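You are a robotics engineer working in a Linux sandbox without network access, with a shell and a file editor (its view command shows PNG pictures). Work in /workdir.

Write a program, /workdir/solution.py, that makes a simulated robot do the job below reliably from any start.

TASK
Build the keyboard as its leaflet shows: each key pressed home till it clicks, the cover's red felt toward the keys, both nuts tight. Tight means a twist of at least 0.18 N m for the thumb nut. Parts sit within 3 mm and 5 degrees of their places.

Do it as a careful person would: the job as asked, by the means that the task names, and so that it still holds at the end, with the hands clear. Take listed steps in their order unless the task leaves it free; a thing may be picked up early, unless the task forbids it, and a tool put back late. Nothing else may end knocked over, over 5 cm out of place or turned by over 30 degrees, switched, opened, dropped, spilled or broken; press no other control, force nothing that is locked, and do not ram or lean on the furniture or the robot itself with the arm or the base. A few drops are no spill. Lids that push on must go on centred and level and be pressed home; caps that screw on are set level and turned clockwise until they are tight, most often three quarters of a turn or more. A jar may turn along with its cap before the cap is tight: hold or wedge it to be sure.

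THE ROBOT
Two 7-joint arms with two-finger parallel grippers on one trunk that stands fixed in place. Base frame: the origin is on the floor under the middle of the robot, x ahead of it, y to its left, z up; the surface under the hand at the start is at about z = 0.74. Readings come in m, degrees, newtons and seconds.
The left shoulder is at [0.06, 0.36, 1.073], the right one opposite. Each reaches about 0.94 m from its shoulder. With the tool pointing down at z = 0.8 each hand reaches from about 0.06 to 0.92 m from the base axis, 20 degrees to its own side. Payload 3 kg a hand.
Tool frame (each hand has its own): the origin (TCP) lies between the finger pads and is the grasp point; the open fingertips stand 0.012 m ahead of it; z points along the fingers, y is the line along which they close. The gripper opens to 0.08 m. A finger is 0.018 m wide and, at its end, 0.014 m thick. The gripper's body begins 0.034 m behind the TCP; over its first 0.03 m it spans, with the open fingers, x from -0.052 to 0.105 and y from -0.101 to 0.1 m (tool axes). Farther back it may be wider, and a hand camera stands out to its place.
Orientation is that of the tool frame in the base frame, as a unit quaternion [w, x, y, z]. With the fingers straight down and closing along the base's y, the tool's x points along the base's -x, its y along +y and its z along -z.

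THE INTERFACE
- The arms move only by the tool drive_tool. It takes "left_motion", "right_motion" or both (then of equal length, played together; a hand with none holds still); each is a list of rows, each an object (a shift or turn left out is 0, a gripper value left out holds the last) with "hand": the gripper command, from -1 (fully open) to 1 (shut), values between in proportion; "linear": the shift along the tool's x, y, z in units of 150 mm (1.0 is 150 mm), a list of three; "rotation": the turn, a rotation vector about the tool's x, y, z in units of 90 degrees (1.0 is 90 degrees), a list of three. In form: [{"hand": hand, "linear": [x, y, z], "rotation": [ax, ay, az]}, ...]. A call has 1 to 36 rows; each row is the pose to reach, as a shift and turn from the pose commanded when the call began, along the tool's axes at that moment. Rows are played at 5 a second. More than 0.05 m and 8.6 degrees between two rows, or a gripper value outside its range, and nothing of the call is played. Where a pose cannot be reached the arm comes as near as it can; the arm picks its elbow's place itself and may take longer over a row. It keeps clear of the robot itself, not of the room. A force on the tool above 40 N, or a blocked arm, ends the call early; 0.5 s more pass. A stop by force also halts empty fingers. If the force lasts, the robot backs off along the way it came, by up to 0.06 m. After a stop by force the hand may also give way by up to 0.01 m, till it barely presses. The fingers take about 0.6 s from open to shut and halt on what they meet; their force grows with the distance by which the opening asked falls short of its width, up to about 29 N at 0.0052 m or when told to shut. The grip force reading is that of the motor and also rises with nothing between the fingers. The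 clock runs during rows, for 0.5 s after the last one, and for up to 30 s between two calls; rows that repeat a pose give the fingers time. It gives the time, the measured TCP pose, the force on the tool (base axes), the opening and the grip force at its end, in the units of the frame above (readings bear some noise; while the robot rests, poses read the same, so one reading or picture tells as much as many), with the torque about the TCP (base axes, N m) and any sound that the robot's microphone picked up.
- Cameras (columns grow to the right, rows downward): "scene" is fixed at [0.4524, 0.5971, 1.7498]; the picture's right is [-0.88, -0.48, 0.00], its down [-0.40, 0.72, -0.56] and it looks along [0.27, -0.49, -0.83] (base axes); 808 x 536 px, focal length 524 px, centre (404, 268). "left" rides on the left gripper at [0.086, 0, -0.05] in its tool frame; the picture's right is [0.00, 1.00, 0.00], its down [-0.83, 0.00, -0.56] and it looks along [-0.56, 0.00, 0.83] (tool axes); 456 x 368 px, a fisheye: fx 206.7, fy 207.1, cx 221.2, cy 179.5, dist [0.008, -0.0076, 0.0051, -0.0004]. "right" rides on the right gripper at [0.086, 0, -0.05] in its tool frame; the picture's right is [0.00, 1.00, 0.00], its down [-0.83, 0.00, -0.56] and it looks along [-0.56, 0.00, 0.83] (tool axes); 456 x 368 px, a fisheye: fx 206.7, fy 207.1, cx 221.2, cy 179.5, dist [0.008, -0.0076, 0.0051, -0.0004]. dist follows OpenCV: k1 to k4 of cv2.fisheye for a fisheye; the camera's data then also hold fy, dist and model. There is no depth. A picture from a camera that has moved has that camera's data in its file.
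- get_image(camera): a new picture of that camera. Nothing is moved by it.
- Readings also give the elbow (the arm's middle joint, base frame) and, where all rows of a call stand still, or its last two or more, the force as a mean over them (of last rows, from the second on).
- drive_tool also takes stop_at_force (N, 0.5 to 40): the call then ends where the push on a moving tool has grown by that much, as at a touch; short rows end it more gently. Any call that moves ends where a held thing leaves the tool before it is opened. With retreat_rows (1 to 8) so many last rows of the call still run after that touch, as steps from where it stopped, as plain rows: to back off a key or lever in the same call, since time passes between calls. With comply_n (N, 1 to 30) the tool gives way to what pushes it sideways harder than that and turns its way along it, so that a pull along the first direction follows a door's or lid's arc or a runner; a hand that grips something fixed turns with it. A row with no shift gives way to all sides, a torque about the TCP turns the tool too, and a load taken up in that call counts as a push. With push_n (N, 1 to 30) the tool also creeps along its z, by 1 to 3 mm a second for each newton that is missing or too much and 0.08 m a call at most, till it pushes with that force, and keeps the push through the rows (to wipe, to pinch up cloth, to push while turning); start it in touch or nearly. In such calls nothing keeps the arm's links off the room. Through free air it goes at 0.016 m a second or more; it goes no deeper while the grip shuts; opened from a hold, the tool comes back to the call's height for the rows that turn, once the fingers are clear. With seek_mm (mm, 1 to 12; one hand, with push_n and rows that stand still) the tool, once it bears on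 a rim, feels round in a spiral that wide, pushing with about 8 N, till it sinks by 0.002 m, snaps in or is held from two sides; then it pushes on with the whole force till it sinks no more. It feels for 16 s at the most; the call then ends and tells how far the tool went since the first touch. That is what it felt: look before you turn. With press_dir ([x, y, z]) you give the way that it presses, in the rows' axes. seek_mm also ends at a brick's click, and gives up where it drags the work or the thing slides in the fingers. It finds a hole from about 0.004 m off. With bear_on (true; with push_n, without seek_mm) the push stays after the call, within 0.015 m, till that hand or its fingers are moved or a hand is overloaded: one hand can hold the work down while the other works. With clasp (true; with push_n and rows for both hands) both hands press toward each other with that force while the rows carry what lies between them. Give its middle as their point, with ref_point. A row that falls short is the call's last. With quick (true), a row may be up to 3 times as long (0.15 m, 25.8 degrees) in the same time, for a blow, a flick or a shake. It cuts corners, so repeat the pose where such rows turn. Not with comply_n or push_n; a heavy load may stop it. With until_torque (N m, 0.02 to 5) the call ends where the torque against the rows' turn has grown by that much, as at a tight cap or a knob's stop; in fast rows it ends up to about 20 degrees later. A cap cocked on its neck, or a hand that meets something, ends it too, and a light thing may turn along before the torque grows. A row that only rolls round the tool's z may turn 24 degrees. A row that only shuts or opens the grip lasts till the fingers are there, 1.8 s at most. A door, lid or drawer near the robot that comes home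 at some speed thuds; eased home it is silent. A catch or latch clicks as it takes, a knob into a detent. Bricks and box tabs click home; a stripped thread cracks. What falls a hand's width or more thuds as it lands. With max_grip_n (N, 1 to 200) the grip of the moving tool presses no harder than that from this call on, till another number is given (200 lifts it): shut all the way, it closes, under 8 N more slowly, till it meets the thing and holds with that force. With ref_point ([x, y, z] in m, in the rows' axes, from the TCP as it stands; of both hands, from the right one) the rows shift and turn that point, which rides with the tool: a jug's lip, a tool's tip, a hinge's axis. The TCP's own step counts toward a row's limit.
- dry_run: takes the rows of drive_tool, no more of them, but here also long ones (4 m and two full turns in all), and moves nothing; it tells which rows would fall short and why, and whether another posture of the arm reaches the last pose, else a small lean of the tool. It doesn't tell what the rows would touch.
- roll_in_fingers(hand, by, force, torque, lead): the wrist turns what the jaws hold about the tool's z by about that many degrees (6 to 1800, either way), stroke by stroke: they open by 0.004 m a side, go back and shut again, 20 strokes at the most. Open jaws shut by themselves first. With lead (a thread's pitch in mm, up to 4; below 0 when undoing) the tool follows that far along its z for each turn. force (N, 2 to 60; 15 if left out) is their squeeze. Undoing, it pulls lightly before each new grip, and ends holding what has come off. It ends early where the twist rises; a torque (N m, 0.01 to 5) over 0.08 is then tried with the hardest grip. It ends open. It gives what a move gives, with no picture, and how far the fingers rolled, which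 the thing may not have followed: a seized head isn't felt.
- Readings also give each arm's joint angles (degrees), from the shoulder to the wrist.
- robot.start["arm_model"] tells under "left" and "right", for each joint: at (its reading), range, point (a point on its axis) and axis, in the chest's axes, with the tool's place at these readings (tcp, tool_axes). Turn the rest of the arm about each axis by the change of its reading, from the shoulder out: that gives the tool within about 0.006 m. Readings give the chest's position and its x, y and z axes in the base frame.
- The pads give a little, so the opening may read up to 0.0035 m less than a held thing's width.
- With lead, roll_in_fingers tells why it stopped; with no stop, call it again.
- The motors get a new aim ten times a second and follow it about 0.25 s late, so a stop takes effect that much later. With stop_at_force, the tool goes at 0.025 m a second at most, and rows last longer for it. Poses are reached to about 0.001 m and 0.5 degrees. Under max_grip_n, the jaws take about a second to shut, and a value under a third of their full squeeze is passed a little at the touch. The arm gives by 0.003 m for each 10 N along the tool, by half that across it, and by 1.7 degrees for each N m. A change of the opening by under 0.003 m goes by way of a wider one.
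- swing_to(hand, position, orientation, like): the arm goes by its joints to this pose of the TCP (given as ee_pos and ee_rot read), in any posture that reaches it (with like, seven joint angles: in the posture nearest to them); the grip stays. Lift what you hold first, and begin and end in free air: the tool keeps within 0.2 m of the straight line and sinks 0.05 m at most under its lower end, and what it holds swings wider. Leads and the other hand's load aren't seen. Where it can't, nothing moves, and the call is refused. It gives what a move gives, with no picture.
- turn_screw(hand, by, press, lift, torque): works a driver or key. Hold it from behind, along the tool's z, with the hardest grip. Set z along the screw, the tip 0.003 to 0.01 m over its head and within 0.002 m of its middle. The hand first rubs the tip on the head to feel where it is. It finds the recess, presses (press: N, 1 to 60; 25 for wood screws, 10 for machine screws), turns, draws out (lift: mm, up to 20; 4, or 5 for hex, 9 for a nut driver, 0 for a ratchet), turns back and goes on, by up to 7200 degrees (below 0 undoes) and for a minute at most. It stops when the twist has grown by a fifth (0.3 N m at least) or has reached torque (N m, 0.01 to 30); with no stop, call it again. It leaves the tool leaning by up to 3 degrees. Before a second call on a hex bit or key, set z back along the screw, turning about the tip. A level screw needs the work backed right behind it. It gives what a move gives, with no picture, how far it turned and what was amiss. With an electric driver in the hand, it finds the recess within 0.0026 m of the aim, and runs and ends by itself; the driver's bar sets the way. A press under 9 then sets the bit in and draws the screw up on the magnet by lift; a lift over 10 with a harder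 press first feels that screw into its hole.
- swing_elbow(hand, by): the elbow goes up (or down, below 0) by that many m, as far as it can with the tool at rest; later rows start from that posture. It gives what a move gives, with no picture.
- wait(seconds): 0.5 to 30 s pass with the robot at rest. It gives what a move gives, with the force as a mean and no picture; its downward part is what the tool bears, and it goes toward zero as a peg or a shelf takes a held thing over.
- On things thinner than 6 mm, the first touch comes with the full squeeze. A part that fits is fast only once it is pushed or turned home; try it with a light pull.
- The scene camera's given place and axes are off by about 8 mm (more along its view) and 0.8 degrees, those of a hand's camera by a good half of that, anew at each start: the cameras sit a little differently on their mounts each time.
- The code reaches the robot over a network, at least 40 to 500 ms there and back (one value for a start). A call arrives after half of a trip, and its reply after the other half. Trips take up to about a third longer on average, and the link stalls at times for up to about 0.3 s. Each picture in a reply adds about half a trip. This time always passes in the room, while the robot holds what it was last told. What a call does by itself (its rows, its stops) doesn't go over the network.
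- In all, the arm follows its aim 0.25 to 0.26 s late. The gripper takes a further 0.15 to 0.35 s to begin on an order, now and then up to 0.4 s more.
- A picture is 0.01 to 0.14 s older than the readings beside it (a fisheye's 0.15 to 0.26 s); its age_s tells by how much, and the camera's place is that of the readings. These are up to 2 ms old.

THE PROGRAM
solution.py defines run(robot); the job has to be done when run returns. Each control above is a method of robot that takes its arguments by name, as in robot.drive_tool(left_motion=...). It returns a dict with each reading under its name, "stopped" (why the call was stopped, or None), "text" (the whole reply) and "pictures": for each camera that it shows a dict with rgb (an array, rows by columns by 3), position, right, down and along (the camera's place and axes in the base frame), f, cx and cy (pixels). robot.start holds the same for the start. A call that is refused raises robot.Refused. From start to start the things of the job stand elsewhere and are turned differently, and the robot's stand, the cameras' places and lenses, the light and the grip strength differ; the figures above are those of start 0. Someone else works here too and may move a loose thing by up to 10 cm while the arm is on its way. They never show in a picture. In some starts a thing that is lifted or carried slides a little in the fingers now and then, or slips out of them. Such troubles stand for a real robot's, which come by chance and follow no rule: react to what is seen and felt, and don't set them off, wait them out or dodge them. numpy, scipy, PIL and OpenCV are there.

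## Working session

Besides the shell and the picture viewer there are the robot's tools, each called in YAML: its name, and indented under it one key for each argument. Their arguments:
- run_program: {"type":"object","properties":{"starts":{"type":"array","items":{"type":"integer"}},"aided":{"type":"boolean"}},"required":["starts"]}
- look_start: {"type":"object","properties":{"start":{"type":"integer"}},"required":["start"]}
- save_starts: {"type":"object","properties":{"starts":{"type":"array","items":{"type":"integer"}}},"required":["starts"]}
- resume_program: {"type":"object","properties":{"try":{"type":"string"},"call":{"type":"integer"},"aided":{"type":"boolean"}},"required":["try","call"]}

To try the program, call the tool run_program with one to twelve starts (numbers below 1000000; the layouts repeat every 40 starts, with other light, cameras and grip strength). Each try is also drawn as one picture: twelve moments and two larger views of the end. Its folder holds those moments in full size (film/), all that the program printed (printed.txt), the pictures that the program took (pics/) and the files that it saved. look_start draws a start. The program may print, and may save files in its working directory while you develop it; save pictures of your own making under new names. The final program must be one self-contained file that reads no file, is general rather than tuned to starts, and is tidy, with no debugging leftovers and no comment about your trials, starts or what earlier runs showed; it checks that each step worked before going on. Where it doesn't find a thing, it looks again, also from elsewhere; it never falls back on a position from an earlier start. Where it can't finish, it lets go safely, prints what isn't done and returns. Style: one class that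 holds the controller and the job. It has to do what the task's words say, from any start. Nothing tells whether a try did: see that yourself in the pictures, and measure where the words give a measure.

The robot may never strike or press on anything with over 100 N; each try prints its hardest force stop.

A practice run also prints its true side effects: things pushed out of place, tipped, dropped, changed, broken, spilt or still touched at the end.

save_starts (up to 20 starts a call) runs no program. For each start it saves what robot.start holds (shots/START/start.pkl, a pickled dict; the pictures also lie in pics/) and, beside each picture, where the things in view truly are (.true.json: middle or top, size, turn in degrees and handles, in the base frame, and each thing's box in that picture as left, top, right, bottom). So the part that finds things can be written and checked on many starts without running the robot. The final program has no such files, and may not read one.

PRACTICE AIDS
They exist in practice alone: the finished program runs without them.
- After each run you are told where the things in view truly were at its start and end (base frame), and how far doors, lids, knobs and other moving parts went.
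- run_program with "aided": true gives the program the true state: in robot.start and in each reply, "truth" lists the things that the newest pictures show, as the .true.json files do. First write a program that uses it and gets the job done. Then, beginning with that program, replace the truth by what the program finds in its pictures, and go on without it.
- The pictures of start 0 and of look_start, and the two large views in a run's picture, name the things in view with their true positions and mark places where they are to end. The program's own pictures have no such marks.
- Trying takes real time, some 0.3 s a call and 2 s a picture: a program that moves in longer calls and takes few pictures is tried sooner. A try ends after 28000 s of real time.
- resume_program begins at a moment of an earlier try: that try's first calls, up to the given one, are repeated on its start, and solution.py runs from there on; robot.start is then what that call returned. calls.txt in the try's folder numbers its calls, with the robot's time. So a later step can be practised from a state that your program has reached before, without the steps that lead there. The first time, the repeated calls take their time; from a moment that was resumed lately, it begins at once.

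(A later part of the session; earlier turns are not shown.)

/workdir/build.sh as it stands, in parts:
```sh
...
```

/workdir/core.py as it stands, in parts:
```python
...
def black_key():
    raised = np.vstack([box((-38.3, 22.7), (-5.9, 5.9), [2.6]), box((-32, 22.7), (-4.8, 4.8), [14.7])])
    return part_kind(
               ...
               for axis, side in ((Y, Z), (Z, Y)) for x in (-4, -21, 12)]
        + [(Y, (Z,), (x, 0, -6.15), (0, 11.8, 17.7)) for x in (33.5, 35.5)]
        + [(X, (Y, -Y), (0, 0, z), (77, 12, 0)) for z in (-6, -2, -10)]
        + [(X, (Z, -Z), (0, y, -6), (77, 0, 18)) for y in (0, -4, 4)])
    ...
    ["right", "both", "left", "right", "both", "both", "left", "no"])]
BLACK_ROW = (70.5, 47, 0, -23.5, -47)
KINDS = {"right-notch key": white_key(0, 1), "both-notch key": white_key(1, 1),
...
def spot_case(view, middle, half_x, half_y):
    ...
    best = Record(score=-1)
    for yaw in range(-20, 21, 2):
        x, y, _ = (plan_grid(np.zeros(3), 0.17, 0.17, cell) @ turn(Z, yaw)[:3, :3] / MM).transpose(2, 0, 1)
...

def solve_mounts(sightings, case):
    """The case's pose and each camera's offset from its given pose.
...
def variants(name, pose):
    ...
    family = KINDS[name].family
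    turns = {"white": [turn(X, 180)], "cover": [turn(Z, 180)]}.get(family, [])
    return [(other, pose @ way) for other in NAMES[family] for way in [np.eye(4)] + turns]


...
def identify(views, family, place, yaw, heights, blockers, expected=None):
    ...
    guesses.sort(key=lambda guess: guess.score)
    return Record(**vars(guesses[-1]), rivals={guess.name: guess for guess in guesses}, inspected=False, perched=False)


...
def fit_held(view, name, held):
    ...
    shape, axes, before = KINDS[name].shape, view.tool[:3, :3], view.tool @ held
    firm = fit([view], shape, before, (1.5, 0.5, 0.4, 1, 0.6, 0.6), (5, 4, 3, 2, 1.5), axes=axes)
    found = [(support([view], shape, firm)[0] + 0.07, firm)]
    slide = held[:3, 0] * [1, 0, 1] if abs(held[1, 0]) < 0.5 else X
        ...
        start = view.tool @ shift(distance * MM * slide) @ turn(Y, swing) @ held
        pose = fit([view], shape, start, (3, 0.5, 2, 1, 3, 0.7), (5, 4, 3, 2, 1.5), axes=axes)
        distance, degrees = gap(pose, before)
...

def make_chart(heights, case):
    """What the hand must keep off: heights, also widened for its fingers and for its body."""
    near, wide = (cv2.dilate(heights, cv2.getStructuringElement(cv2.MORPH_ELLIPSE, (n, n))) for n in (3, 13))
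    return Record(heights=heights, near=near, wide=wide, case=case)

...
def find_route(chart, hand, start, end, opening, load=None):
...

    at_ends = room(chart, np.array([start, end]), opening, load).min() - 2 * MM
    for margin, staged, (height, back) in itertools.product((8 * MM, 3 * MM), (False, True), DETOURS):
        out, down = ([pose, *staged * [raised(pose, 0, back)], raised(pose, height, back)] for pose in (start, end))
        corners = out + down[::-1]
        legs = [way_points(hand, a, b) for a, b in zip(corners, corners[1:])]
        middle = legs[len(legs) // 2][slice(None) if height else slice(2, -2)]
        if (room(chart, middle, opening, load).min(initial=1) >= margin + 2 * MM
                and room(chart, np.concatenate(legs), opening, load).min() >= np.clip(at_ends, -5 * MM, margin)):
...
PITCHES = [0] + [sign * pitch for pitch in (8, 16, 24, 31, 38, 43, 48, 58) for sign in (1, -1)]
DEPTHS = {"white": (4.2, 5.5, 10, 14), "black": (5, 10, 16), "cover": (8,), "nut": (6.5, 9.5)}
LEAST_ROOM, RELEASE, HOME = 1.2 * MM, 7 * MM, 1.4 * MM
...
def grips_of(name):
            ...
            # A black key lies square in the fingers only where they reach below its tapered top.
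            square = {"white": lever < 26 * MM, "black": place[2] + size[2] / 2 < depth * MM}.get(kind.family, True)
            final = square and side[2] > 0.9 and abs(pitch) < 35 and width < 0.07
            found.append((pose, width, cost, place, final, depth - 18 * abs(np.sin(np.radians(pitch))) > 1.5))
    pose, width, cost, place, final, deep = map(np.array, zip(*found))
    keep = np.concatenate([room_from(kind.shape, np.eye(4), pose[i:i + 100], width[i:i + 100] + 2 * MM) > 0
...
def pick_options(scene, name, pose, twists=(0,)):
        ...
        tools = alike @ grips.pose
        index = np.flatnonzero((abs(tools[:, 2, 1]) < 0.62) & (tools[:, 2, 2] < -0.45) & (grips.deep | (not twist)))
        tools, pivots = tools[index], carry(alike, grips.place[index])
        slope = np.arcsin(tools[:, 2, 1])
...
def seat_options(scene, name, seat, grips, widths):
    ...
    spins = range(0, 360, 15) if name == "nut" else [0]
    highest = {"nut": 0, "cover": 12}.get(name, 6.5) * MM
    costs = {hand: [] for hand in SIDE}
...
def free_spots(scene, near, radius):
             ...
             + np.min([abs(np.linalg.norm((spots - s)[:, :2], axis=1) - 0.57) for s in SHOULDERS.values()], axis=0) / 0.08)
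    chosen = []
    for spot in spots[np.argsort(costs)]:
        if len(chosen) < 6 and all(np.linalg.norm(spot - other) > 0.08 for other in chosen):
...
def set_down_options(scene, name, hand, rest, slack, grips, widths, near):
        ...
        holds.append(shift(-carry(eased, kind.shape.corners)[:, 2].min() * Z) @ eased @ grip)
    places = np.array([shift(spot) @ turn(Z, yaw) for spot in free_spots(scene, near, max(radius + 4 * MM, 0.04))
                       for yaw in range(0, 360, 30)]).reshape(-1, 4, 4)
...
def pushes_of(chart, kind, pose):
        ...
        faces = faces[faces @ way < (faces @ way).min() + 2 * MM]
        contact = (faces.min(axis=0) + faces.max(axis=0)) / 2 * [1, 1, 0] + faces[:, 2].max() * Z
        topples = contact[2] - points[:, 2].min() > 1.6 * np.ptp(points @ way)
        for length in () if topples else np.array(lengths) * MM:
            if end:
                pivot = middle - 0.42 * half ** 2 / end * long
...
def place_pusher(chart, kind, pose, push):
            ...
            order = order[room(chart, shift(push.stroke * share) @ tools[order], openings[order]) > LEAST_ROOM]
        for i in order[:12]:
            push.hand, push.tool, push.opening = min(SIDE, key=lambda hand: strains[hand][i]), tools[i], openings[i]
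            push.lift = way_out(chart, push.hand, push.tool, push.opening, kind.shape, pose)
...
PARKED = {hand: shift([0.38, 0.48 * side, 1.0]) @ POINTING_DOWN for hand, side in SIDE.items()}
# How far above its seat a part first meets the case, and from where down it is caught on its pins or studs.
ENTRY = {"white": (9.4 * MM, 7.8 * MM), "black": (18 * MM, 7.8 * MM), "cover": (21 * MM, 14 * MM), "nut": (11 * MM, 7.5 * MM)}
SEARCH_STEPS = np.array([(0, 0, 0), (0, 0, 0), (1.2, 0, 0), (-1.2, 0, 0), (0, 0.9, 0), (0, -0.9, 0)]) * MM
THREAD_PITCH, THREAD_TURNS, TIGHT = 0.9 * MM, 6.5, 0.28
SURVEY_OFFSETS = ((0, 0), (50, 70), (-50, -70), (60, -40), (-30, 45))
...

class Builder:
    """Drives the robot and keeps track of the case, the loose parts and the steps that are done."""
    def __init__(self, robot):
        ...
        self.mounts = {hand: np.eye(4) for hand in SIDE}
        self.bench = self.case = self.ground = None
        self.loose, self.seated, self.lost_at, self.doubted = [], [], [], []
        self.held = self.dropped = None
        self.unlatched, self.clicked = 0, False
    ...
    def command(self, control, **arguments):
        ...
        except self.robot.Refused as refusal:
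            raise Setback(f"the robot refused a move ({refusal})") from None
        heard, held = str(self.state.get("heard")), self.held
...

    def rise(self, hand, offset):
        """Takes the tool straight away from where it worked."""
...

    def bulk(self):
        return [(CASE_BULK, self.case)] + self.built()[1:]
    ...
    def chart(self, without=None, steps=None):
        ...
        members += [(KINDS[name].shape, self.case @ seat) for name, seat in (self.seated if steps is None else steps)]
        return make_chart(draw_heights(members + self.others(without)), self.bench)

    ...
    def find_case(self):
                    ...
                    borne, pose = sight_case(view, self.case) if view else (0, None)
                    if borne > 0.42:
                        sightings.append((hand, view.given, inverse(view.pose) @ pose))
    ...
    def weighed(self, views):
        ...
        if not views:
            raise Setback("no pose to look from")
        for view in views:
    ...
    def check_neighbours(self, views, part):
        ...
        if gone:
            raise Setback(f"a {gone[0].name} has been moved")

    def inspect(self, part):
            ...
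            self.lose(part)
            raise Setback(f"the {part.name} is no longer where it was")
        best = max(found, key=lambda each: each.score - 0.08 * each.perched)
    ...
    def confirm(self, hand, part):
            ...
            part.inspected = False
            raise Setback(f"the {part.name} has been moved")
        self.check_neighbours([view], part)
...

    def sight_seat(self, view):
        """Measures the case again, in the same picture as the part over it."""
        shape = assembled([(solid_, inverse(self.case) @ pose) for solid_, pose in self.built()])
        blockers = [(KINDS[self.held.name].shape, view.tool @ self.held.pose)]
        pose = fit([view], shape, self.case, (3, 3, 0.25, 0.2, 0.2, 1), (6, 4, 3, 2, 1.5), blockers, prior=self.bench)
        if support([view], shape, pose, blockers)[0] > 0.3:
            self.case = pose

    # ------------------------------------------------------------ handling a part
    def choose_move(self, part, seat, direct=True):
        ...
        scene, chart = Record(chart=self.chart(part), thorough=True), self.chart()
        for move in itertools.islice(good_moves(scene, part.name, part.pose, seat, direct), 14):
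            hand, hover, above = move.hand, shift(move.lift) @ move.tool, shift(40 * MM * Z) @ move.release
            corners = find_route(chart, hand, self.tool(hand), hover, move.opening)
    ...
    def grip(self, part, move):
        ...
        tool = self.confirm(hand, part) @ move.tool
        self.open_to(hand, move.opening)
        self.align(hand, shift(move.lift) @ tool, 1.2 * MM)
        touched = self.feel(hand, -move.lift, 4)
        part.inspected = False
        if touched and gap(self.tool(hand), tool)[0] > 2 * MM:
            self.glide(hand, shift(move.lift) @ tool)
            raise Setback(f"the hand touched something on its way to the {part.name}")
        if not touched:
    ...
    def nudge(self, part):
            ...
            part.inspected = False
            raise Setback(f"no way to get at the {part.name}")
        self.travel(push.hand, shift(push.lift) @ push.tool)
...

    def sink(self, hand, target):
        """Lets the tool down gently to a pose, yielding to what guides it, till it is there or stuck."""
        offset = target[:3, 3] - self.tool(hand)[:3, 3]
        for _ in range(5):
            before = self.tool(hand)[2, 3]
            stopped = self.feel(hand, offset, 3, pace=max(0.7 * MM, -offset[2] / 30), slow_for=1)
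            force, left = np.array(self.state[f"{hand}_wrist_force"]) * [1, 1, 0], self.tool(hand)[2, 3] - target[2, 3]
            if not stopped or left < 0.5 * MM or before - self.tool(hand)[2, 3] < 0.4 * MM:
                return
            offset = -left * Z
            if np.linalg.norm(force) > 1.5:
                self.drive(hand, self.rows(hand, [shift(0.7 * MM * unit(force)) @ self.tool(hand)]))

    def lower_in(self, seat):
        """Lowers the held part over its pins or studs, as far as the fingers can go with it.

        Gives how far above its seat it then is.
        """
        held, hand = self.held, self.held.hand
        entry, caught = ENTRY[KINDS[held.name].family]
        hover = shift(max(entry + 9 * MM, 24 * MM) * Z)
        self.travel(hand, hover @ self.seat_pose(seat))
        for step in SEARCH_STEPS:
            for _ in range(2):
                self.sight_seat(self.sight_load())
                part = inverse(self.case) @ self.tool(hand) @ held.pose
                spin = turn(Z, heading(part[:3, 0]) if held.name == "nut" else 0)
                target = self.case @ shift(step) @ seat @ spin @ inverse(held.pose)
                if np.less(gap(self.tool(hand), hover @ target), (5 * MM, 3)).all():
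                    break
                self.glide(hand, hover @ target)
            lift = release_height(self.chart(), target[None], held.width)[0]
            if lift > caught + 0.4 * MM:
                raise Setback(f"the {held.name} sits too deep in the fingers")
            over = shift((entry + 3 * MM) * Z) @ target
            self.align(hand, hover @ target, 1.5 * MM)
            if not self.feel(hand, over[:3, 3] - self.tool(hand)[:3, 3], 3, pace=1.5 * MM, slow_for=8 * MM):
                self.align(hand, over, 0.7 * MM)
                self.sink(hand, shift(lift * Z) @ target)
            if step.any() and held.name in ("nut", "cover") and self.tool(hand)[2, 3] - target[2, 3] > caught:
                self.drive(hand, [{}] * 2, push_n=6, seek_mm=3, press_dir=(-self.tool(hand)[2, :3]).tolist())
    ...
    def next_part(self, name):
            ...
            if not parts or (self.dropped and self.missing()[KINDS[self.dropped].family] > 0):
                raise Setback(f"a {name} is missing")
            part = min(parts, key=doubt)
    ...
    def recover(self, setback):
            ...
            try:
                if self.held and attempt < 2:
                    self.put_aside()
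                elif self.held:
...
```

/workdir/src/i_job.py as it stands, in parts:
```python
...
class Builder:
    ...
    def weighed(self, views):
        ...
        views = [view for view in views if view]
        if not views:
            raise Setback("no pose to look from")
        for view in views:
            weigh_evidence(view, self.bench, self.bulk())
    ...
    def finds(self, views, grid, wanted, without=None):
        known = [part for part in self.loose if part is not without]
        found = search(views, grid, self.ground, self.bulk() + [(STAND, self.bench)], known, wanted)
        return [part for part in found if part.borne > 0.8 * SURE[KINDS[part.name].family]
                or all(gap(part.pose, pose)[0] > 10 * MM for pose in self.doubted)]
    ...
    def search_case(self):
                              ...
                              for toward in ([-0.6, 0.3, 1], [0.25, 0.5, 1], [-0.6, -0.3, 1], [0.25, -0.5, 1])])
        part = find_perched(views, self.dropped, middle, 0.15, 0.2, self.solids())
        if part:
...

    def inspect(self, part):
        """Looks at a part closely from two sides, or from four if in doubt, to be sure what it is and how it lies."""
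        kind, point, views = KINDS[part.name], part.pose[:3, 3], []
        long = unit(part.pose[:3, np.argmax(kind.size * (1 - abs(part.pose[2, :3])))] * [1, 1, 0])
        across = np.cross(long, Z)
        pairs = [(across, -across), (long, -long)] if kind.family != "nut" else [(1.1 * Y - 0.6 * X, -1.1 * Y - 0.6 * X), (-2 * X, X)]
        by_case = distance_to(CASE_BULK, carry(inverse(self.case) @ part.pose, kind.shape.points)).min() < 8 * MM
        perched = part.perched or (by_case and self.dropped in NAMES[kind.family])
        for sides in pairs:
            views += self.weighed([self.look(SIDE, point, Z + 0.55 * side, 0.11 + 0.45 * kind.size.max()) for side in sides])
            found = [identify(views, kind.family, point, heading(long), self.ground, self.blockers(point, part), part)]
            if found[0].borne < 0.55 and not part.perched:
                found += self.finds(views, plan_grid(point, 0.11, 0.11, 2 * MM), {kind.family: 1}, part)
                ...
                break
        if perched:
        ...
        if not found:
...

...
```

```bash
cd /workdir; cat ed.py; cp -r src src_bak2; cat > p1.py <<'E'
from ed import *
# black key: shape and holds
rep('''    raised = np.vstack([box((-38.3, 22.7), (-5.9, 5.9), [2.6]), box((-32, 22.7), (-4.8, 4.8), [14.7])])''',
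    '''    raised = np.vstack([box((-38.3, 22.5), (-5.9, 5.9), [2.6]), box((-32, 22.5), (-4.8, 4.8), [14.5])])''')
rep('''        + [(Y, (Z,), (x, 0, -6.15), (0, 11.8, 17.7)) for x in (33.5, 35.5)]
''','')
rep('''BLACK_ROW = (70.5, 47, 0, -23.5, -47)''','''BLACK_ROW = (70.5, 0, -47, 47, -23.5)''')
rep('''"black": (5, 10, 16)''','''"black": (5, 10, 14.5, 16.5, 28)''')
rep('''            square = {"white": lever < 26 * MM, "black": place[2] + size[2] / 2 < depth * MM}.get(kind.family, True)
            final = square and side[2] > 0.9 and abs(pitch) < 35 and width < 0.07
            found.append((pose, width, cost, place, final, depth - 18 * abs(np.sin(np.radians(pitch))) > 1.5))
''','''            shallow = depth - 18 * abs(np.sin(np.radians(pitch)))
            square = {"white": lever < 26 * MM, "black": depth + shallow > 25.5}.get(kind.family, True)
            final = square and side[2] > 0.9 and abs(pitch) < 35 and width < 0.07
            # To turn a part, both edges of a finger must meet it, and so low that it does not topple.
            deep = shallow > max(1.5, (abs(size @ side) - 0.8 * kind.size @ axis) / MM)
            found.append((pose, width, cost, place, final, deep))
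''')
rep('''        index = np.flatnonzero((abs(tools[:, 2, 1]) < 0.62) & (tools[:, 2, 2] < -0.45) & (grips.deep | (not twist)))
''','''        steep = tools[:, 2, 2] < (-0.95 if abs(twist) > 50 else -0.45)
        index = np.flatnonzero((abs(tools[:, 2, 1]) < 0.62) & steep & (grips.deep | (not twist)))
''')
rep('''    highest = {"nut": 0, "cover": 12}.get(name, 6.5) * MM''','''    highest = {"nut": 0, "cover": 12, "black key": 15}.get(name, 6.5) * MM''')
# pushes low down
rep('''        contact = (faces.min(axis=0) + faces.max(axis=0)) / 2 * [1, 1, 0] + faces[:, 2].max() * Z
        topples = contact[2] - points[:, 2].min() > 1.6 * np.ptp(points @ way)
        for length in () if topples else np.array(lengths) * MM:
''','''        topples = np.ptp(points[:, 2]) > 1.6 * np.ptp(points @ way)
        height = points[:, 2].min() + 11.5 * MM if topples else faces[:, 2].max()
        contact = (faces.min(axis=0) + faces.max(axis=0)) / 2 * [1, 1, 0] + height * Z
        for length in np.array(lengths) * MM:
''')
rep('''        for i in order[:12]:
            push.hand''','''        order = order[room_from(kind.shape, pose, shift(PUSH_GAP * push.way) @ tools[order], openings[order]) > -2 * MM]
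        for i in order[:12]:
            push.hand''')
# routes keep sideways off thin things
rep('''        if (room(chart, middle, opening, load).min(initial=1) >= margin + 2 * MM''',
    '''        if (room(coarse, middle, opening, load).min(initial=1) >= margin + 2 * MM''')
rep('''    at_ends = room(chart, np.array([start, end]), opening, load).min() - 2 * MM
''','''    at_ends = room(chart, np.array([start, end]), opening, load).min() - 2 * MM
    coarse = Record(**{**vars(chart), "near": chart.wide})
''')
rep('''        legs = [way_points(hand, a, b) for a, b in zip(corners, corners[1:])]
        middle = legs[len(legs) // 2][slice(None) if height else slice(2, -2)]''','''        legs = [way_points(hand, a, b) for a, b in zip(corners, corners[1:])]
        middle = legs[len(legs) // 2][slice(None) if height else slice(1, -1)]''')
rep('''def make_chart(heights, case):
    """What the hand must keep off: heights, also widened for its fingers and for its body."""
    near, wide = (cv2.dilate(heights, cv2.getStructuringElement(cv2.MORPH_ELLIPSE, (n, n))) for n in (3, 13))
    return Record(heights=heights, near=near, wide=wide, case=case)''','''def make_chart(heights, case, unsure=()):
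    """What the hand must keep off: heights, also widened, and the places where something unseen may lie."""
    near, wide = (cv2.dilate(heights, cv2.getStructuringElement(cv2.MORPH_ELLIPSE, (n, n))) for n in (3, 15))
    return Record(heights=heights, near=near, wide=wide, case=case, unsure=unsure)''')
rep('''    chosen = []
    for spot in spots''','''    for place in chart.unsure:
        costs += 3 * (np.linalg.norm(spots - place, axis=1) < radius + 0.06)
    chosen = []
    for spot in spots''')
rep('''max(radius + 4 * MM, 0.04))''','''max(radius + 6 * MM, 0.04))''')
rep('''        return make_chart(draw_heights(members + self.others(without)), self.bench)''',
'''        unsure = [pose[:3, 3] for pose in self.doubted] if any(self.missing().values()) else []
        return make_chart(draw_heights(members + self.others(without)), self.bench, unsure)''')
# in-hand fit
rep('''(1.5, 0.5, 0.4, 1, 0.6, 0.6), (5, 4, 3, 2, 1.5), axes=axes)
    found = [(support([view], shape, firm)[0] + 0.07, firm)]''','''(1.5, 0.5, 0.4, 0.5, 0.6, 0.3), (5, 4, 3, 2, 1.5), axes=axes)
    found = [(support([view], shape, firm)[0] + (0.2 if name == "black key" else 0.07), firm)]''')
rep('''(3, 0.5, 2, 1, 3, 0.7)''','''(3, 0.5, 2, 0.5, 3, 0.4)''')
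# insertion
rep('''"black": (18 * MM, 7.8 * MM)''','''"black": (18 * MM, 16 * MM)''')
rep('''# How far above its seat a part first meets the case, and from where down it is caught on its pins or studs.''',
    '''# How far above its seat a part first meets the case, and from where down its pins, slot or studs guide it.''')
rep('''THREAD_PITCH, THREAD''','''SLOT_STEPS = np.array([(0, 0, 0), (0, 0, 0), (0, 0.9, 0), (0, -0.9, 0)]) * MM
BLACK_NOSE = np.array([-38.3, 0, -15]) * MM
THREAD_PITCH, THREAD''')
rep('''    def rise(self, hand, offset):''','''    def ease(self, hand, target, pace):
        """Moves the tool slowly to a near pose and stops at a light touch; says whether it touched."""
        distance, degrees = gap(self.tool(hand), target)
        shares = np.linspace(0, 1, 2 + min(int(max(distance, degrees * MM) / pace), 33))[1:]
        return self.drive(hand, self.rows(hand, between(hand, self.tool(hand), target, [*shares, 1])), stop_at_force=3)

    def rise(self, hand, offset):''')
func('sink','''    def sink(self, hand, target):
        """Lets the tool down gently to a pose, yielding to what guides it; says whether it got there."""
        for _ in range(5):
            before = self.tool(hand)[:3, 3]
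            stopped, way = self.ease(hand, target, 0.7 * MM), target[:3, 3] - before
            done = self.tool(hand)[:3, 3] - before
            if not stopped or done[2] - way[2] < 0.5 * MM:
                return True
            if done[2] > -0.4 * MM:
                break
            force = np.array(self.state[f"{hand}_wrist_force"]) * [1, 1, 0]
            aside = 0.7 * MM * unit(force) * (np.linalg.norm(force) > 1.5)
            target = shift(done - way * done[2] / way[2] + aside) @ target
            if aside.any():
                self.drive(hand, self.rows(hand, [shift(aside) @ self.tool(hand)]))
        return False

    def drop_in(self, hand, target, lift):
        """Lets the held part straight down over its pins or studs."""
        over = shift((ENTRY[KINDS[self.held.name].family][0] + 3 * MM) * Z) @ target
        if not self.feel(hand, over[:3, 3] - self.tool(hand)[:3, 3], 3, pace=1.5 * MM, slow_for=8 * MM):
            self.align(hand, over, 0.7 * MM)
            self.sink(hand, shift(lift * Z) @ target)

    def slot_in(self, hand, target, lift):
        """Dips a black key's nose into its slot, feels for the slot's front end, and lets the tail down from there."""
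        rearward, nose = self.case[:3, 0], carry(target @ self.held.pose, BLACK_NOSE)
        tipped = shift(nose) @ turn(self.case[:3, 1], -7) @ shift(-nose) @ target
        over = shift(3 * MM * rearward + 21 * MM * Z) @ tipped
        if self.ease(hand, over, 1.5 * MM):
            return
        self.align(hand, over, 0.6 * MM)
        if self.ease(hand, shift(-7 * MM * Z) @ over, 0.8 * MM):
            return
        if self.ease(hand, shift(-7 * MM * (Z + rearward)) @ shift(-3 * MM * rearward) @ over, 0.4 * MM):
            target = shift(((self.tool(hand) - tipped)[:3, 3] @ rearward + 1.5 * MM) * rearward) @ target
            if self.sink(hand, shift(max(lift, 14 * MM) * Z) @ target) and lift < 13 * MM:
                self.sink(hand, shift(lift * Z) @ target)

    def aim(self, seat, hover):
        """Looks at the held part over its seat; gives the tool's pose that would put it there."""
        held, hand = self.held, self.held.hand
        for _ in range(2):
            self.sight_seat(self.sight_load())
            part = inverse(self.case) @ self.tool(hand) @ held.pose
            target = self.case @ seat @ turn(Z, heading(part[:3, 0]) if held.name == "nut" else 0) @ inverse(held.pose)
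            if np.less(gap(self.tool(hand), hover @ target), (5 * MM, 3)).all():
                break
            self.glide(hand, hover @ target)
        return target
''')
func('lower_in','''    def lower_in(self, seat):
        """Lowers the held part into its place as far as the fingers can go; gives how far above its seat it then is."""
        held, hand, black = self.held, self.held.hand, self.held.name == "black key"
        entry, caught = ENTRY[KINDS[held.name].family]
        hover = shift(max(entry + 9 * MM, 24 * MM) * Z)
        self.travel(hand, hover @ self.seat_pose(seat))
        for step in SLOT_STEPS if black else SEARCH_STEPS:
            target = self.aim(shift(step) @ seat, hover)
            lift = release_height(self.chart(), target[None], held.width)[0]
            if lift > caught + 0.4 * MM:
                raise Setback(f"the {held.name} sits too deep in the fingers")
            if black:
                self.slot_in(hand, target, lift)
            else:
                self.align(hand, hover @ target, 1.5 * MM)
                self.drop_in(hand, target, lift)
            if step.any() and held.name in ("nut", "cover") and self.tool(hand)[2, 3] - target[2, 3] > caught:
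                self.drive(hand, [{}] * 2, push_n=6, seek_mm=3, press_dir=(-self.tool(hand)[2, :3]).tolist())
            height = self.tool(hand)[2, 3] - target[2, 3]
            if height < max(lift + 0.4 * MM, caught) and gap(self.tool(hand), target)[1] < 2.5:
                return height
            if not black and 0.8 * MM < height - entry < 4 * MM:
                held.gripped = shift((entry - height) * self.tool(hand)[2, :3]) @ held.pose
            self.rise(hand, max(hover[2, 3] - height, 0) * Z)
            self.glide(hand, hover @ target)
        raise Setback(f"the {held.name} does not go into its place")
''')
# the case may be moved
rep('''        self.bench = self.case = self.ground = None''','''        self.bench = self.anchor = self.case = self.ground = None''')
rep('''        self.bench = self.case
        self.ground = draw_heights([(BOARD, self.bench)])
''','''        self.bench = self.anchor = self.case
        self.ground = draw_heights([(BOARD, self.bench)])

    def check_case(self):
        """Looks at the case with a free hand, and finds it again if it has been moved."""
        hands = [hand for hand in SIDE if not self.held or hand != self.held.hand]
        views = self.weighed([self.look(hands, carry(self.case, 20 * MM * Y), [-0.6, side, 1], 0.21) for side in (0.3, -0.3)])
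        borne, pose = resight_case(views, self.assembly(), self.case)
        if borne > 0.33:
            self.case = self.anchor = pose
''')
func('sight_seat','''    def sight_seat(self, view):
        """Measures the case again, in the same picture as the part over it."""
        shape, blockers = self.assembly(), [(KINDS[self.held.name].shape, view.tool @ self.held.pose)]
        pose = fit([view], shape, self.case, (3, 3, 0.25, 0.2, 0.2, 1), (6, 4, 3, 2, 1.5), blockers, prior=self.anchor)
        if support([view], shape, pose, blockers)[0] < 0.27:
            raise Setback("the case is not where it was")
        self.case = pose
''')
rep('''    def bulk(self):''','''    def assembly(self):
        """The same as one solid, in the axes of the case."""
        return assembled([(CASE, np.eye(4))] + [(KINDS[name].shape, seat) for name, seat in self.seated])

    def bulk(self):''')
rep('''def solve_mounts(sightings, case):''','''def resight_case(views, shape, guess):
    """The pose of the case, with what is in it, that may have been pushed from guess; and how well it is borne out."""
    starts = [guess] + [spot_case(view, guess[:3, 3], 0.11, 0.11).pose for view in views]
    nudges = [shift(MM * np.array([x, y, 0])) @ turn(Z, yaw) for x, y, yaw in itertools.product((0, 6, -6), (0, 12, -12), (0, 3, -3))]
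    found = []
    for nudge, start in itertools.product(nudges, starts):
        pose = fit(views, shape, start @ nudge, (8, 8, 0.25, 0.2, 0.2, 3), (8, 6, 4, 3, 2, 1.5))
        found.append((support(views, shape, pose)[0], pose))
        if found[-1][0] > 0.5:
            break
    return max(found, key=lambda each: each[0])


def solve_mounts(sightings, case):''')
rep('range(-20, 21, 2)','range(-26, 27, 2)')
rep('''                if self.held and attempt < 2:
                    self.put_aside()''','''                if not attempt and not isinstance(setback, Surprise):
                    for hand in SIDE:
                        self.back_off(hand)
                    self.check_case()
                if self.held and attempt < 2:
                    self.put_aside()''')
rep('''class Builder:''','''class Surprise(Setback):
    """A setback that was only seen: the hands have not touched anything."""


class Builder:''')
for t in ('f"a {gone[0].name} has been moved"','f"the {part.name} is no longer where it was"','f"the {part.name} has been moved"','f"a {name} is missing"','f"no way to get at the {part.name}"','"no pose to look from"'):
    rep('raise Setback('+t,'raise Surprise('+t)
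# other grips after a failed one
rep('''        self.loose, self.seated, self.lost_at, self.doubted = [], [], [], []''','''        self.loose, self.seated, self.lost_at, self.doubted, self.misses = [], [], [], [], []''')
rep('''        for move in itertools.islice(good_moves(scene, part.name, part.pose, seat, direct), 14):
''','''        moves = (move for move in good_moves(scene, part.name, part.pose, seat, direct)
                 if all(np.greater(gap(move.tool, miss), (6 * MM, 12)).any() for miss in self.misses[-4:]))
        for move in itertools.islice(moves, 14):
''')
rep('''            self.glide(hand, shift(move.lift) @ tool)
            raise Setback(f"the hand touched''','''            self.misses.append(tool)
            self.glide(hand, shift(move.lift) @ tool)
            raise Setback(f"the hand touched''')
rep('''            self.open_to(hand, move.opening)
            self.rise(hand, move.lift)
''','''            self.misses.append(tool)
            self.open_to(hand, move.opening)
            self.rise(hand, move.lift)
''')
E
python p1.py && ./build.sh && export OMP_NUM_THREADS=1 && cat > c1.py <<'E'
from sh import *
def asm(s): return assembled([(CASE,np.eye(4))]+[(KINDS[n].shape,t) for n,t in STEPS[:s['seated']]])
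S=[s for s in shots('017_start2') if 845<s['n']<1000 and not s['held']]
for i in range(0,16,2):
    V=[view_of(s) for s in S[i:i+2]]; t=time.time(); b,P=resight_case(V,asm(S[i]),S[i]['case']); print(S[i]['n'],'%.2f'%b,pv(P)[[0,1,2,5]],'%.0fs'%(time.time()-t))
for r in (0,6,11,28):
    o=[]
    for s in shots(f'017_start{r}'):
        if s['held'] and 'lower_in' in s['stack']:
            v=view_of(s); B=asm(s); bl=[(KINDS[s['held'].name].shape,v.tool@s['held'].pose)]
            P=fit([v],B,s['case'],(3,3,.25,.2,.2,1),(6,4,3,2,1.5),bl,prior=s['bench']); o.append((support([v],B,P,bl)[0],s['n'],s['held'].name[:3]))
    print(r,len(o),[(round(a,2),*b) for a,*b in sorted(o)[:3]],'%.2f'%np.median([a[0] for a in o]))
E
python c1.py | sed 's/np.float64//g'
```

```text
import glob,sys
def rep(a,b,n=1):
    hits=[p for p in glob.glob('/workdir/src/*.py') if a in open(p).read()]
    tot=sum(open(p).read().count(a) for p in hits)
    assert tot==n,(tot,a[:80])
    for p in hits: s=open(p).read().replace(a,b); open(p,'w').write(s)
def func(name,text):
    """replace a whole function/method by name"""
    import re
    for p in glob.glob('/workdir/src/*.py'):
        L=open(p).read().split('\n')
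        for i,l in enumerate(L):
            m=re.match(r'( *)def '+name+r'\(',l)
            if m and len(m[1]) in (0,4):
                j=i+1
                while j<len(L) and (not L[j].strip() or L[j].startswith(m[1]+' ')): j+=1
                while not L[j-1].strip(): j-=1
                if not text.strip():
                    while j<len(L) and not L[j].strip(): j+=1
                L[i:j]=text.strip('\n').split('\n') if text.strip() else []; open(p,'w').write('\n'.join(L)); return
    raise KeyError(name)
852 0.57 [639.52 -45.   766.24  13.5 ] 2s
861 0.63 [640.27 -45.54 765.94  13.92] 2s
871 0.61 [638.87 -43.57 766.14  13.66] 2s
884 0.71 [640.32 -45.7  766.05  13.87] 2s
894 0.54 [637.54 -45.53 766.73  13.88] 2s
933 0.64 [639.41 -44.83 766.38  13.6 ] 3s
943 0.69 [639.93 -45.39 765.88  13.86] 2s
953 0.57 [638.48 -44.46 766.85  13.91] 3s
0 41 [((0.6), 1122, 'bla'), ((0.61), 880, 'lef'), ((0.62), 730, 'no-')] 0.67
6 28 [((0.6), 257, 'rig'), ((0.62), 1057, 'nut'), ((0.64), 934, 'bla')] 0.70
11 36 [((0.58), 1877, 'nut'), ((0.59), 1895, 'nut'), ((0.6), 1886, 'nut')] 0.65
28 45 [((0.53), 1374, 'nut'), ((0.55), 1371, 'nut'), ((0.57), 2100, 'nut')] 0.70
```

```bash
cd /workdir; export OMP_NUM_THREADS=1; python - <<'E'
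from ed import *
rep('blockers)[0] < 0.27','blockers)[0] < 0.38'); rep('if borne > 0.33:','if borne > 0.42:')
E
./build.sh; cat > b5.py <<'E'
from sh import *
D=pickle.load(open('blacks.pkl','rb')); k=KINDS['black key']
def poses_of(t):
    base=shift(t[:3])@turn(Z,t[3]+90)
    return [base] if t[4]==0 else [base@turn(Z,f)@turn(X,a) for f in(0,180) for a in((90,-90) if t[4]<150 else (180,))]
for r,t,ss in D[int(sys.argv[1])::2]:
    V=nearest_views([view_of(s,True) for s in ss],np.array(t[:3]),4); s=ss[-1]; c=np.array(t[:3])
    bl=[(CASE_BULK,s['case'])]+[(KINDS[n].shape,s['case']@q) for n,q in STEPS[:s['seated']]]+[(KINDS[p.name].shape,p.pose) for p in s['loose'] if .015<np.linalg.norm(p.pose[:3,3]-c)<.15]
    p=identify(V,'black',c+[.002,-.002,0],t[3]+92,draw_heights([(BOARD,s['bench'])]),bl)
    e=np.linalg.norm(p.pose[:3,3]-c)*1000; dt=abs(angle(p.pose[:3,2],Z)-t[4]); dy=abs(wrap(heading(p.pose[:3,0])-t[3]-90))
    if e>2.5 or dt>4 or (dy>4 and t[4]<60) or p.borne<.42 or p.inside-p.around<.4: print(f"{r}#{s['n']} tilt {t[4]} z {t[2]} n{len(V)}: e{e:.0f} dt{dt:.0f} dy{dy:.0f} b{p.borne:.2f} in{p.inside:.2f} ar{p.around:.2f}")
E
(python b5.py 0 > o1.txt & python b5.py 1 > o2.txt; wait); cat o1.txt o2.txt | sort -V
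```

```text
0#1030 tilt 0 z 0.767 n3: e3 dt0 dy0 b0.58 in0.84 ar0.16
0#1102 tilt 90 z 0.758 n4: e1 dt0 dy0 b0.44 in0.76 ar0.59
0#1193 tilt 90 z 0.758 n4: e2 dt0 dy3 b0.48 in0.85 ar0.55
0#1252 tilt 90 z 0.758 n4: e2 dt0 dy4 b0.41 in0.78 ar0.48
0#1297 tilt 0 z 0.767 n4: e1 dt0 dy1 b0.44 in0.69 ar0.40
0#1297 tilt 90 z 0.758 n4: e1 dt0 dy179 b0.34 in0.61 ar0.53
0#1397 tilt 90 z 0.758 n4: e3 dt0 dy178 b0.20 in0.83 ar0.57
0#1489 tilt 180 z 0.755 n4: e3 dt180 dy2 b0.28 in0.88 ar0.14
0#1579 tilt 180 z 0.755 n4: e2 dt180 dy0 b0.22 in0.89 ar0.43
0#1584 tilt 90 z 0.746 n4: e2 dt0 dy180 b0.35 in0.97 ar0.37
0#1683 tilt 180 z 0.755 n4: e3 dt180 dy0 b0.37 in0.85 ar0.46
2#164 tilt 90 z 0.746 n4: e3 dt0 dy180 b0.45 in0.95 ar0.06
2#801 tilt 0 z 0.767 n2: e3 dt0 dy1 b0.55 in0.81 ar0.23
2#809 tilt 0 z 0.767 n3: e2 dt0 dy1 b0.36 in0.86 ar0.22
4#1038 tilt 20 z 0.766 n3: e2 dt1 dy5 b0.45 in0.91 ar0.14
4#1151 tilt 90 z 0.746 n3: e1 dt7 dy179 b0.46 in0.97 ar0.03
4#1272 tilt 90 z 0.746 n4: e9 dt4 dy180 b0.28 in0.65 ar0.21
4#1377 tilt 90 z 0.746 n4: e8 dt19 dy179 b0.33 in0.65 ar0.08
6#158 tilt 0 z 0.767 n4: e2 dt0 dy0 b0.44 in0.62 ar0.30
6#789 tilt 0 z 0.767 n4: e2 dt0 dy0 b0.33 in0.80 ar0.27
8#228 tilt 105 z 0.757 n4: e7 dt10 dy180 b0.21 in0.63 ar0.30
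8#1052 tilt 105 z 0.756 n4: e4 dt12 dy173 b0.19 in0.74 ar0.30
18#236 tilt 105 z 0.754 n4: e9 dt15 dy179 b0.24 in0.68 ar0.11
28#1119 tilt 0 z 0.767 n3: e1 dt0 dy179 b0.46 in0.89 ar0.23
28#1189 tilt 0 z 0.755 n4: e1 dt0 dy1 b0.40 in0.93 ar0.01
28#1226 tilt 0 z 0.767 n3: e0 dt0 dy178 b0.41 in0.86 ar0.29
```

```bash
cd /workdir; export OMP_NUM_THREADS=1; cat > b6.py <<'E'
from sh import *
import re
k=KINDS['black key']; out=[]
for r in (0,2,4,6,8,9,11,18,28):
    S=shots(f'017_start{r}'); L=open(f'runs/017_start{r}/log.txt').read().split('\n'); n0=None
    for l in L:
        m=re.search(r'#(\d+) +inspect <black key \[ *(\S+) +(\S+) +(\S+)',l)
        if m: n0=int(m[1]); c0=np.array([float(m[i]) for i in(2,3,4)])/1000; continue
        m=re.search(r'#(\d+) +(inspect = |SETBACK in inspect)',l)
        if m and n0:
            ss=[s for s in S if n0<s['n']<=int(m[1])]; n0=None
            if len(ss)<2: continue
            T=[t for s in ss for t in s['truth'] if t['name']=='black piano key' and np.linalg.norm(t['centre']-c0)<.015]
            if T: out.append((r,(*T[-1]['centre'],T[-1]['yaw'],T[-1]['tilt']),ss,c0))
pickle.dump(out,open('blacks2.pkl','wb')); print(len(out))
E
python b6.py; cat > b7.py <<'E'
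from sh import *
D=pickle.load(open('blacks2.pkl','rb')); k=KINDS['black key']; o=[]
for r,t,ss,c0 in D:
    if t[4]!=0 or t[2]>.77: continue
    V=[view_of(s,True) for s in ss[:2]]; s=ss[1]; c=np.array(t[:3]); G=draw_heights([(BOARD,s['bench'])])
    bl=[(CASE_BULK,s['case'])]+[(KINDS[n].shape,s['case']@q) for n,q in STEPS[:s['seated']]]+[(KINDS[p.name].shape,p.pose) for p in s['loose'] if .015<np.linalg.norm(p.pose[:3,3]-c)<.15]
    base=shift(c)@turn(Z,t[3]+90); J=[]
    for w in(np.eye(4),turn(Z,180),turn(X,180),turn(Y,180)):
        J.append(max([judged(V,'black key',fit_resting(V,'black key',base@w@shift(d*MM*X),G,bl),bl) for d in(0,2,-2)],key=lambda j:j.score))
    o.append(f"{r}#{s['n']} {J[0].borne:.2f} "+'/'.join('%d'%(100*(J[0].borne-j.borne)) for j in J[1:])+' f'+'/'.join('%d'%(100*(J[0].inside-J[0].around-j.inside+j.around)) for j in J[1:]))
print(*o,sep=' | ')
E
python b7.py
```

```text
162
0#993 0.38 4/16/15 f3/22/22 | 0#1034 0.56 5/35/33 f5/17/18 | 0#1089 0.37 3/3/4 f0/7/8 | 0#1285 0.41 6/17/17 f0/15/16 | 2#730 0.38 6/13/11 f3/3/8 | 2#758 0.50 5/32/33 f8/15/16 | 2#770 0.52 7/30/29 f7/15/17 | 2#805 0.46 6/22/24 f2/16/15 | 4#642 0.55 5/38/30 f5/23/24 | 4#998 0.58 6/40/32 f2/16/16 | 4#1071 0.67 7/38/43 f1/16/15 | 4#1109 0.60 6/32/31 f5/18/19 | 4#1202 0.54 6/30/29 f2/22/21 | 6#89 0.54 2/29/24 f3/15/13 | 6#113 0.41 7/16/18 f7/21/21 | 6#143 0.43 9/9/8 f1/6/6 | 6#744 0.41 4/18/16 f3/23/25 | 6#789 0.45 0/24/23 f4/14/13 | 6#821 0.50 6/21/22 f2/18/18 | 6#856 0.55 5/21/21 f4/18/18 | 6#890 0.62 6/39/38 f7/18/17 | 6#961 0.64 6/40/41 f5/16/16 | 8#147 0.52 5/17/16 f2/15/15 | 8#180 0.42 3/1/1 f1/3/2 | 8#931 0.47 4/29/25 f4/20/21 | 9#856 0.62 7/41/41 f4/20/19 | 9#892 0.47 4/24/20 f3/11/11 | 9#920 0.54 7/26/24 f2/13/13 | 11#877 0.46 7/11/9 f0/8/9 | 11#908 0.43 5/16/18 f4/23/21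 | 11#977 0.33 3/15/10 f4/23/23 | 11#1022 0.61 6/36/37 f5/19/19 | 11#1334 0.52 3/31/29 f5/20/23 | 11#1401 0.46 5/20/22 f2/15/17 | 11#1434 0.61 8/34/33 f0/19/19 | 11#1486 0.52 4/29/25 f9/24/23 | 11#1513 0.49 4/17/16 f6/24/25 | 11#1551 0.54 9/29/29 f5/21/22 | 18#196 0.57 5/31/32 f0/10/11 | 18#765 0.58 7/33/33 f1/17/16 | 28#856 0.61 8/37/34 f4/17/19 | 28#931 0.58 6/33/32 f3/22/23 | 28#986 0.47 5/20/21 f3/17/15 | 28#1041 0.55 7/32/31 f5/25/25 | 28#1114 0.62 4/37/37 f4/21/20 | 28#1149 0.47 1/25/22 f6/26/29 | 28#1177 0.40 5/18/14 f7/27/32 | 28#1222 0.49 5/23/24 f3/17/16 | 28#1254 0.48 6/23/26 f4/17/17
```

```bash
cd /workdir; export OMP_NUM_THREADS=1; cat > p2.py <<'E'
from ed import *
rep('''    turns = {"white": [turn(X, 180)], "cover": [turn(Z, 180)]}.get(family, [])
    return [(other, pose @ way) for other in NAMES[family] for way in [np.eye(4)] + turns]
''','''    axes = {"white": [X], "black": [X, Y, Z], "cover": [Z]}.get(family, [])
    return [(other, pose @ turn(axis, 180)) for other in NAMES[family] for axis in [0 * X] + axes]


def unlike(guess, other):
    """Whether two guesses disagree on what a part is or on which way round it lies."""
    axes = [2] if guess.name in ("nut", "no-notch key") else [0, 2]
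    return guess.name != other.name or any(angle(guess.pose[:3, i], other.pose[:3, i]) > 45 for i in axes)
''')
rep('''    return Record(**vars(guesses[-1]), rivals={guess.name: guess for guess in guesses}, inspected=False, perched=False)
''','''    best = guesses[-1]
    lead = best.score - max([guess.score for guess in guesses if unlike(guess, best)], default=0)
    return Record(**vars(best), lead=lead, rivals={guess.name: guess for guess in guesses}, inspected=False, perched=False)
''')
func('inspect','''    def inspect(self, part):
        """Looks at a part closely from two sides, or from four if in doubt, to be sure what it is and how it lies."""
        kind, point, views, found = KINDS[part.name], part.pose[:3, 3], [], []
        long = unit(part.pose[:3, np.argmax(kind.size * (1 - abs(part.pose[2, :3])))] * [1, 1, 0])
        across, sure = np.cross(long, Z), SURE[kind.family]
        pairs = [(across, -across), (long, -long)] if kind.family != "nut" else [(1.1 * Y - 0.6 * X, -1.1 * Y - 0.6 * X), (-2 * X, X)]
        by_case, *by_others = (distance_to(shape, carry(inverse(pose) @ part.pose, kind.shape.points)).min() < margin * MM
                               for shape, pose, margin in [(CASE_BULK, self.case, 8), *[(*each, 3) for each in self.others(part)]])
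        perched = part.perched or (by_case and self.dropped in NAMES[kind.family])
        grounds = [self.ground] + [draw_heights(self.solids(part))] * (by_case or any(by_others))
        for sides in pairs:
            views += self.weighed([self.look(SIDE, point, Z + 0.55 * side, 0.11 + 0.45 * kind.size.max()) for side in sides])
            if not views:
                continue
            found = [identify(views, kind.family, point, heading(long), ground, self.blockers(point, part), part)
                     for ground in grounds]
            if max(each.borne for each in found) < 0.55 and not part.perched:
                found += self.finds(views, plan_grid(point, 0.11, 0.11, 2 * MM), {kind.family: 1}, part)
            found = sorted([each for each in found if credible(each) and each.borne > 0.6 * sure], key=lambda each: -each.score)
            if not perched and (not found or (found[0].borne > sure and found[0].lead > 0.03)):
                break
        if perched and views:
            name = self.dropped if self.dropped in NAMES[kind.family] else part.name
            found += filter(None, [find_perched(views, name, point, 0.09, 0.09, self.solids(part), [part.pose])])
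        found = [each for each in found if all(gap(each.pose, pose)[0] > 9 * MM for _, pose in self.others(part))]
        if not found:
            self.lose(part)
            raise Surprise(f"the {part.name} is no longer where it was")
        best = max(found, key=lambda each: each.score - 0.08 * each.perched)
        if best.name == "no-notch key" and best.pose[:3, 0] @ part.pose[:3, 0] < 0:
            best.pose = best.pose @ turn(Z, 180)
        vars(part).update(vars(best), inspected=True, views=views)
        self.check_neighbours(views, part)
''')
rep('''        if not views:
            raise Surprise("no pose to look from")
''','')
rep('''        known = [part for part in self.loose if part is not without]
        found = search(views, grid, self.ground, self.bulk() + [(STAND, self.bench)], known, wanted)
''','''        known = [part for part in self.loose if part is not without]
        found = search(views, grid, self.ground, self.bulk() + [(STAND, self.bench)], known, wanted) if views else []
''')
rep('''        part = find_perched(views, self.dropped, middle''','''        part = views and find_perched(views, self.dropped, middle''')
rep('''        borne, pose = resight_case(views, self.assembly(), self.case)
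        if borne > 0.42:''','''        borne, pose = resight_case(views, self.assembly(), self.case)
        if borne > 0.42:''')
E
python p2.py; grep -n "fit_resting(\[view\]\|fit_resting(part.views" src/i_job.py; sed -i 's/riv {/ld {getattr(x,"lead",0):.2f} riv {/' devwrap.py; sed -i "s/{getattr(x,\"lead\",0):.2f}/{getattr(x,'lead',0):.2f}/" devwrap.py; ./build.sh; (python t24.py 8 10 13 6 11 2 4 > o1.txt & python t24.py 18 35 0 23 28 > o2.txt; wait); cat o1.txt o2.txt
```

```text
359:        alone = fit_resting([view], part.name, part.pose, self.ground, blockers)
364:        before, part.pose = part.pose, fit_resting(part.views + [view], part.name, part.pose, self.ground, blockers)
8 w3 w2 [black xy [159.  72.] yaw -105 tilt 0 E P(-105,200,lean -31,op 80) 2 tw 0 2s] b2
10 [white xy [144. 436.] yaw 87 tilt 8 E P(177,45,lean -31,op 0) 2 tw 25 1s] NONE black xy [169.  36.] yaw 83 tilt 0 E 3s | [black xy [170. -90.] yaw -86 tilt 0 E P(-86,55,lean -24,op 80) 2 tw 0 2s]
13 w2t w2 b2Et NONE black xy [ 176. -376.] yaw -73 tilt 17 E 6s | b2 b2 [nut xy [-100. -381.] yaw -49 tilt 90 E P(-90,18,lean -0,op 0) 2 tw 0 2s]
6 w2t w2 [black xy [167.  93.] yaw -97 tilt 0 E P(-97,90,lean -24,op 80) P(-97,30,lean -24,op 80) 2 tw 0 3s] b2
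11 w2t w3 b2t b2t
2 w2 w2 w3t w2t [black xy [ 127. -389.] yaw -1 tilt 90 E P(179,90,lean 43,op 80) 2 tw 0 2s]
4 b2 b3 n3
18 w2t w3 b2 NONE black xy [169. -69.] yaw -60 tilt 0 E 3s |
35 w3 b2 NONE black xy [ 159. -389.] yaw -167 tilt 90 E 7s |
0 [white xy [145.  17.] yaw -80 tilt 0 E P(-80,55,lean -24,op 0) P(-170,45,lean 43,op 80) 2 tw -60 5s] b2 [nut xy [ 170. -117.] yaw 35 tilt 0 E P(-180,30,lean 48,op 80) 1 tw 0 3s]
23 [white xy [172. 218.] yaw -83 tilt 0 E P(-173,45,lean 48,op 80) 2 tw 45 1s] [white xy [124.  40.] yaw 90 tilt 0 E P(90,200,lean -8,op 0) P(-0,30,lean -8,op 80) 2 tw -45 13s]
28 w3 w3 b2t [nut xy [170. -35.] yaw -77 tilt 0 E P(-90,45,lean -24,op 80) P(-90,45,lean -24,op 80) 2 tw 0 7s] [nut xy [-168. -254.] yaw -121 tilt 59 E P(-90,18,lean 8,op 0) 2 tw 0 2s]
```

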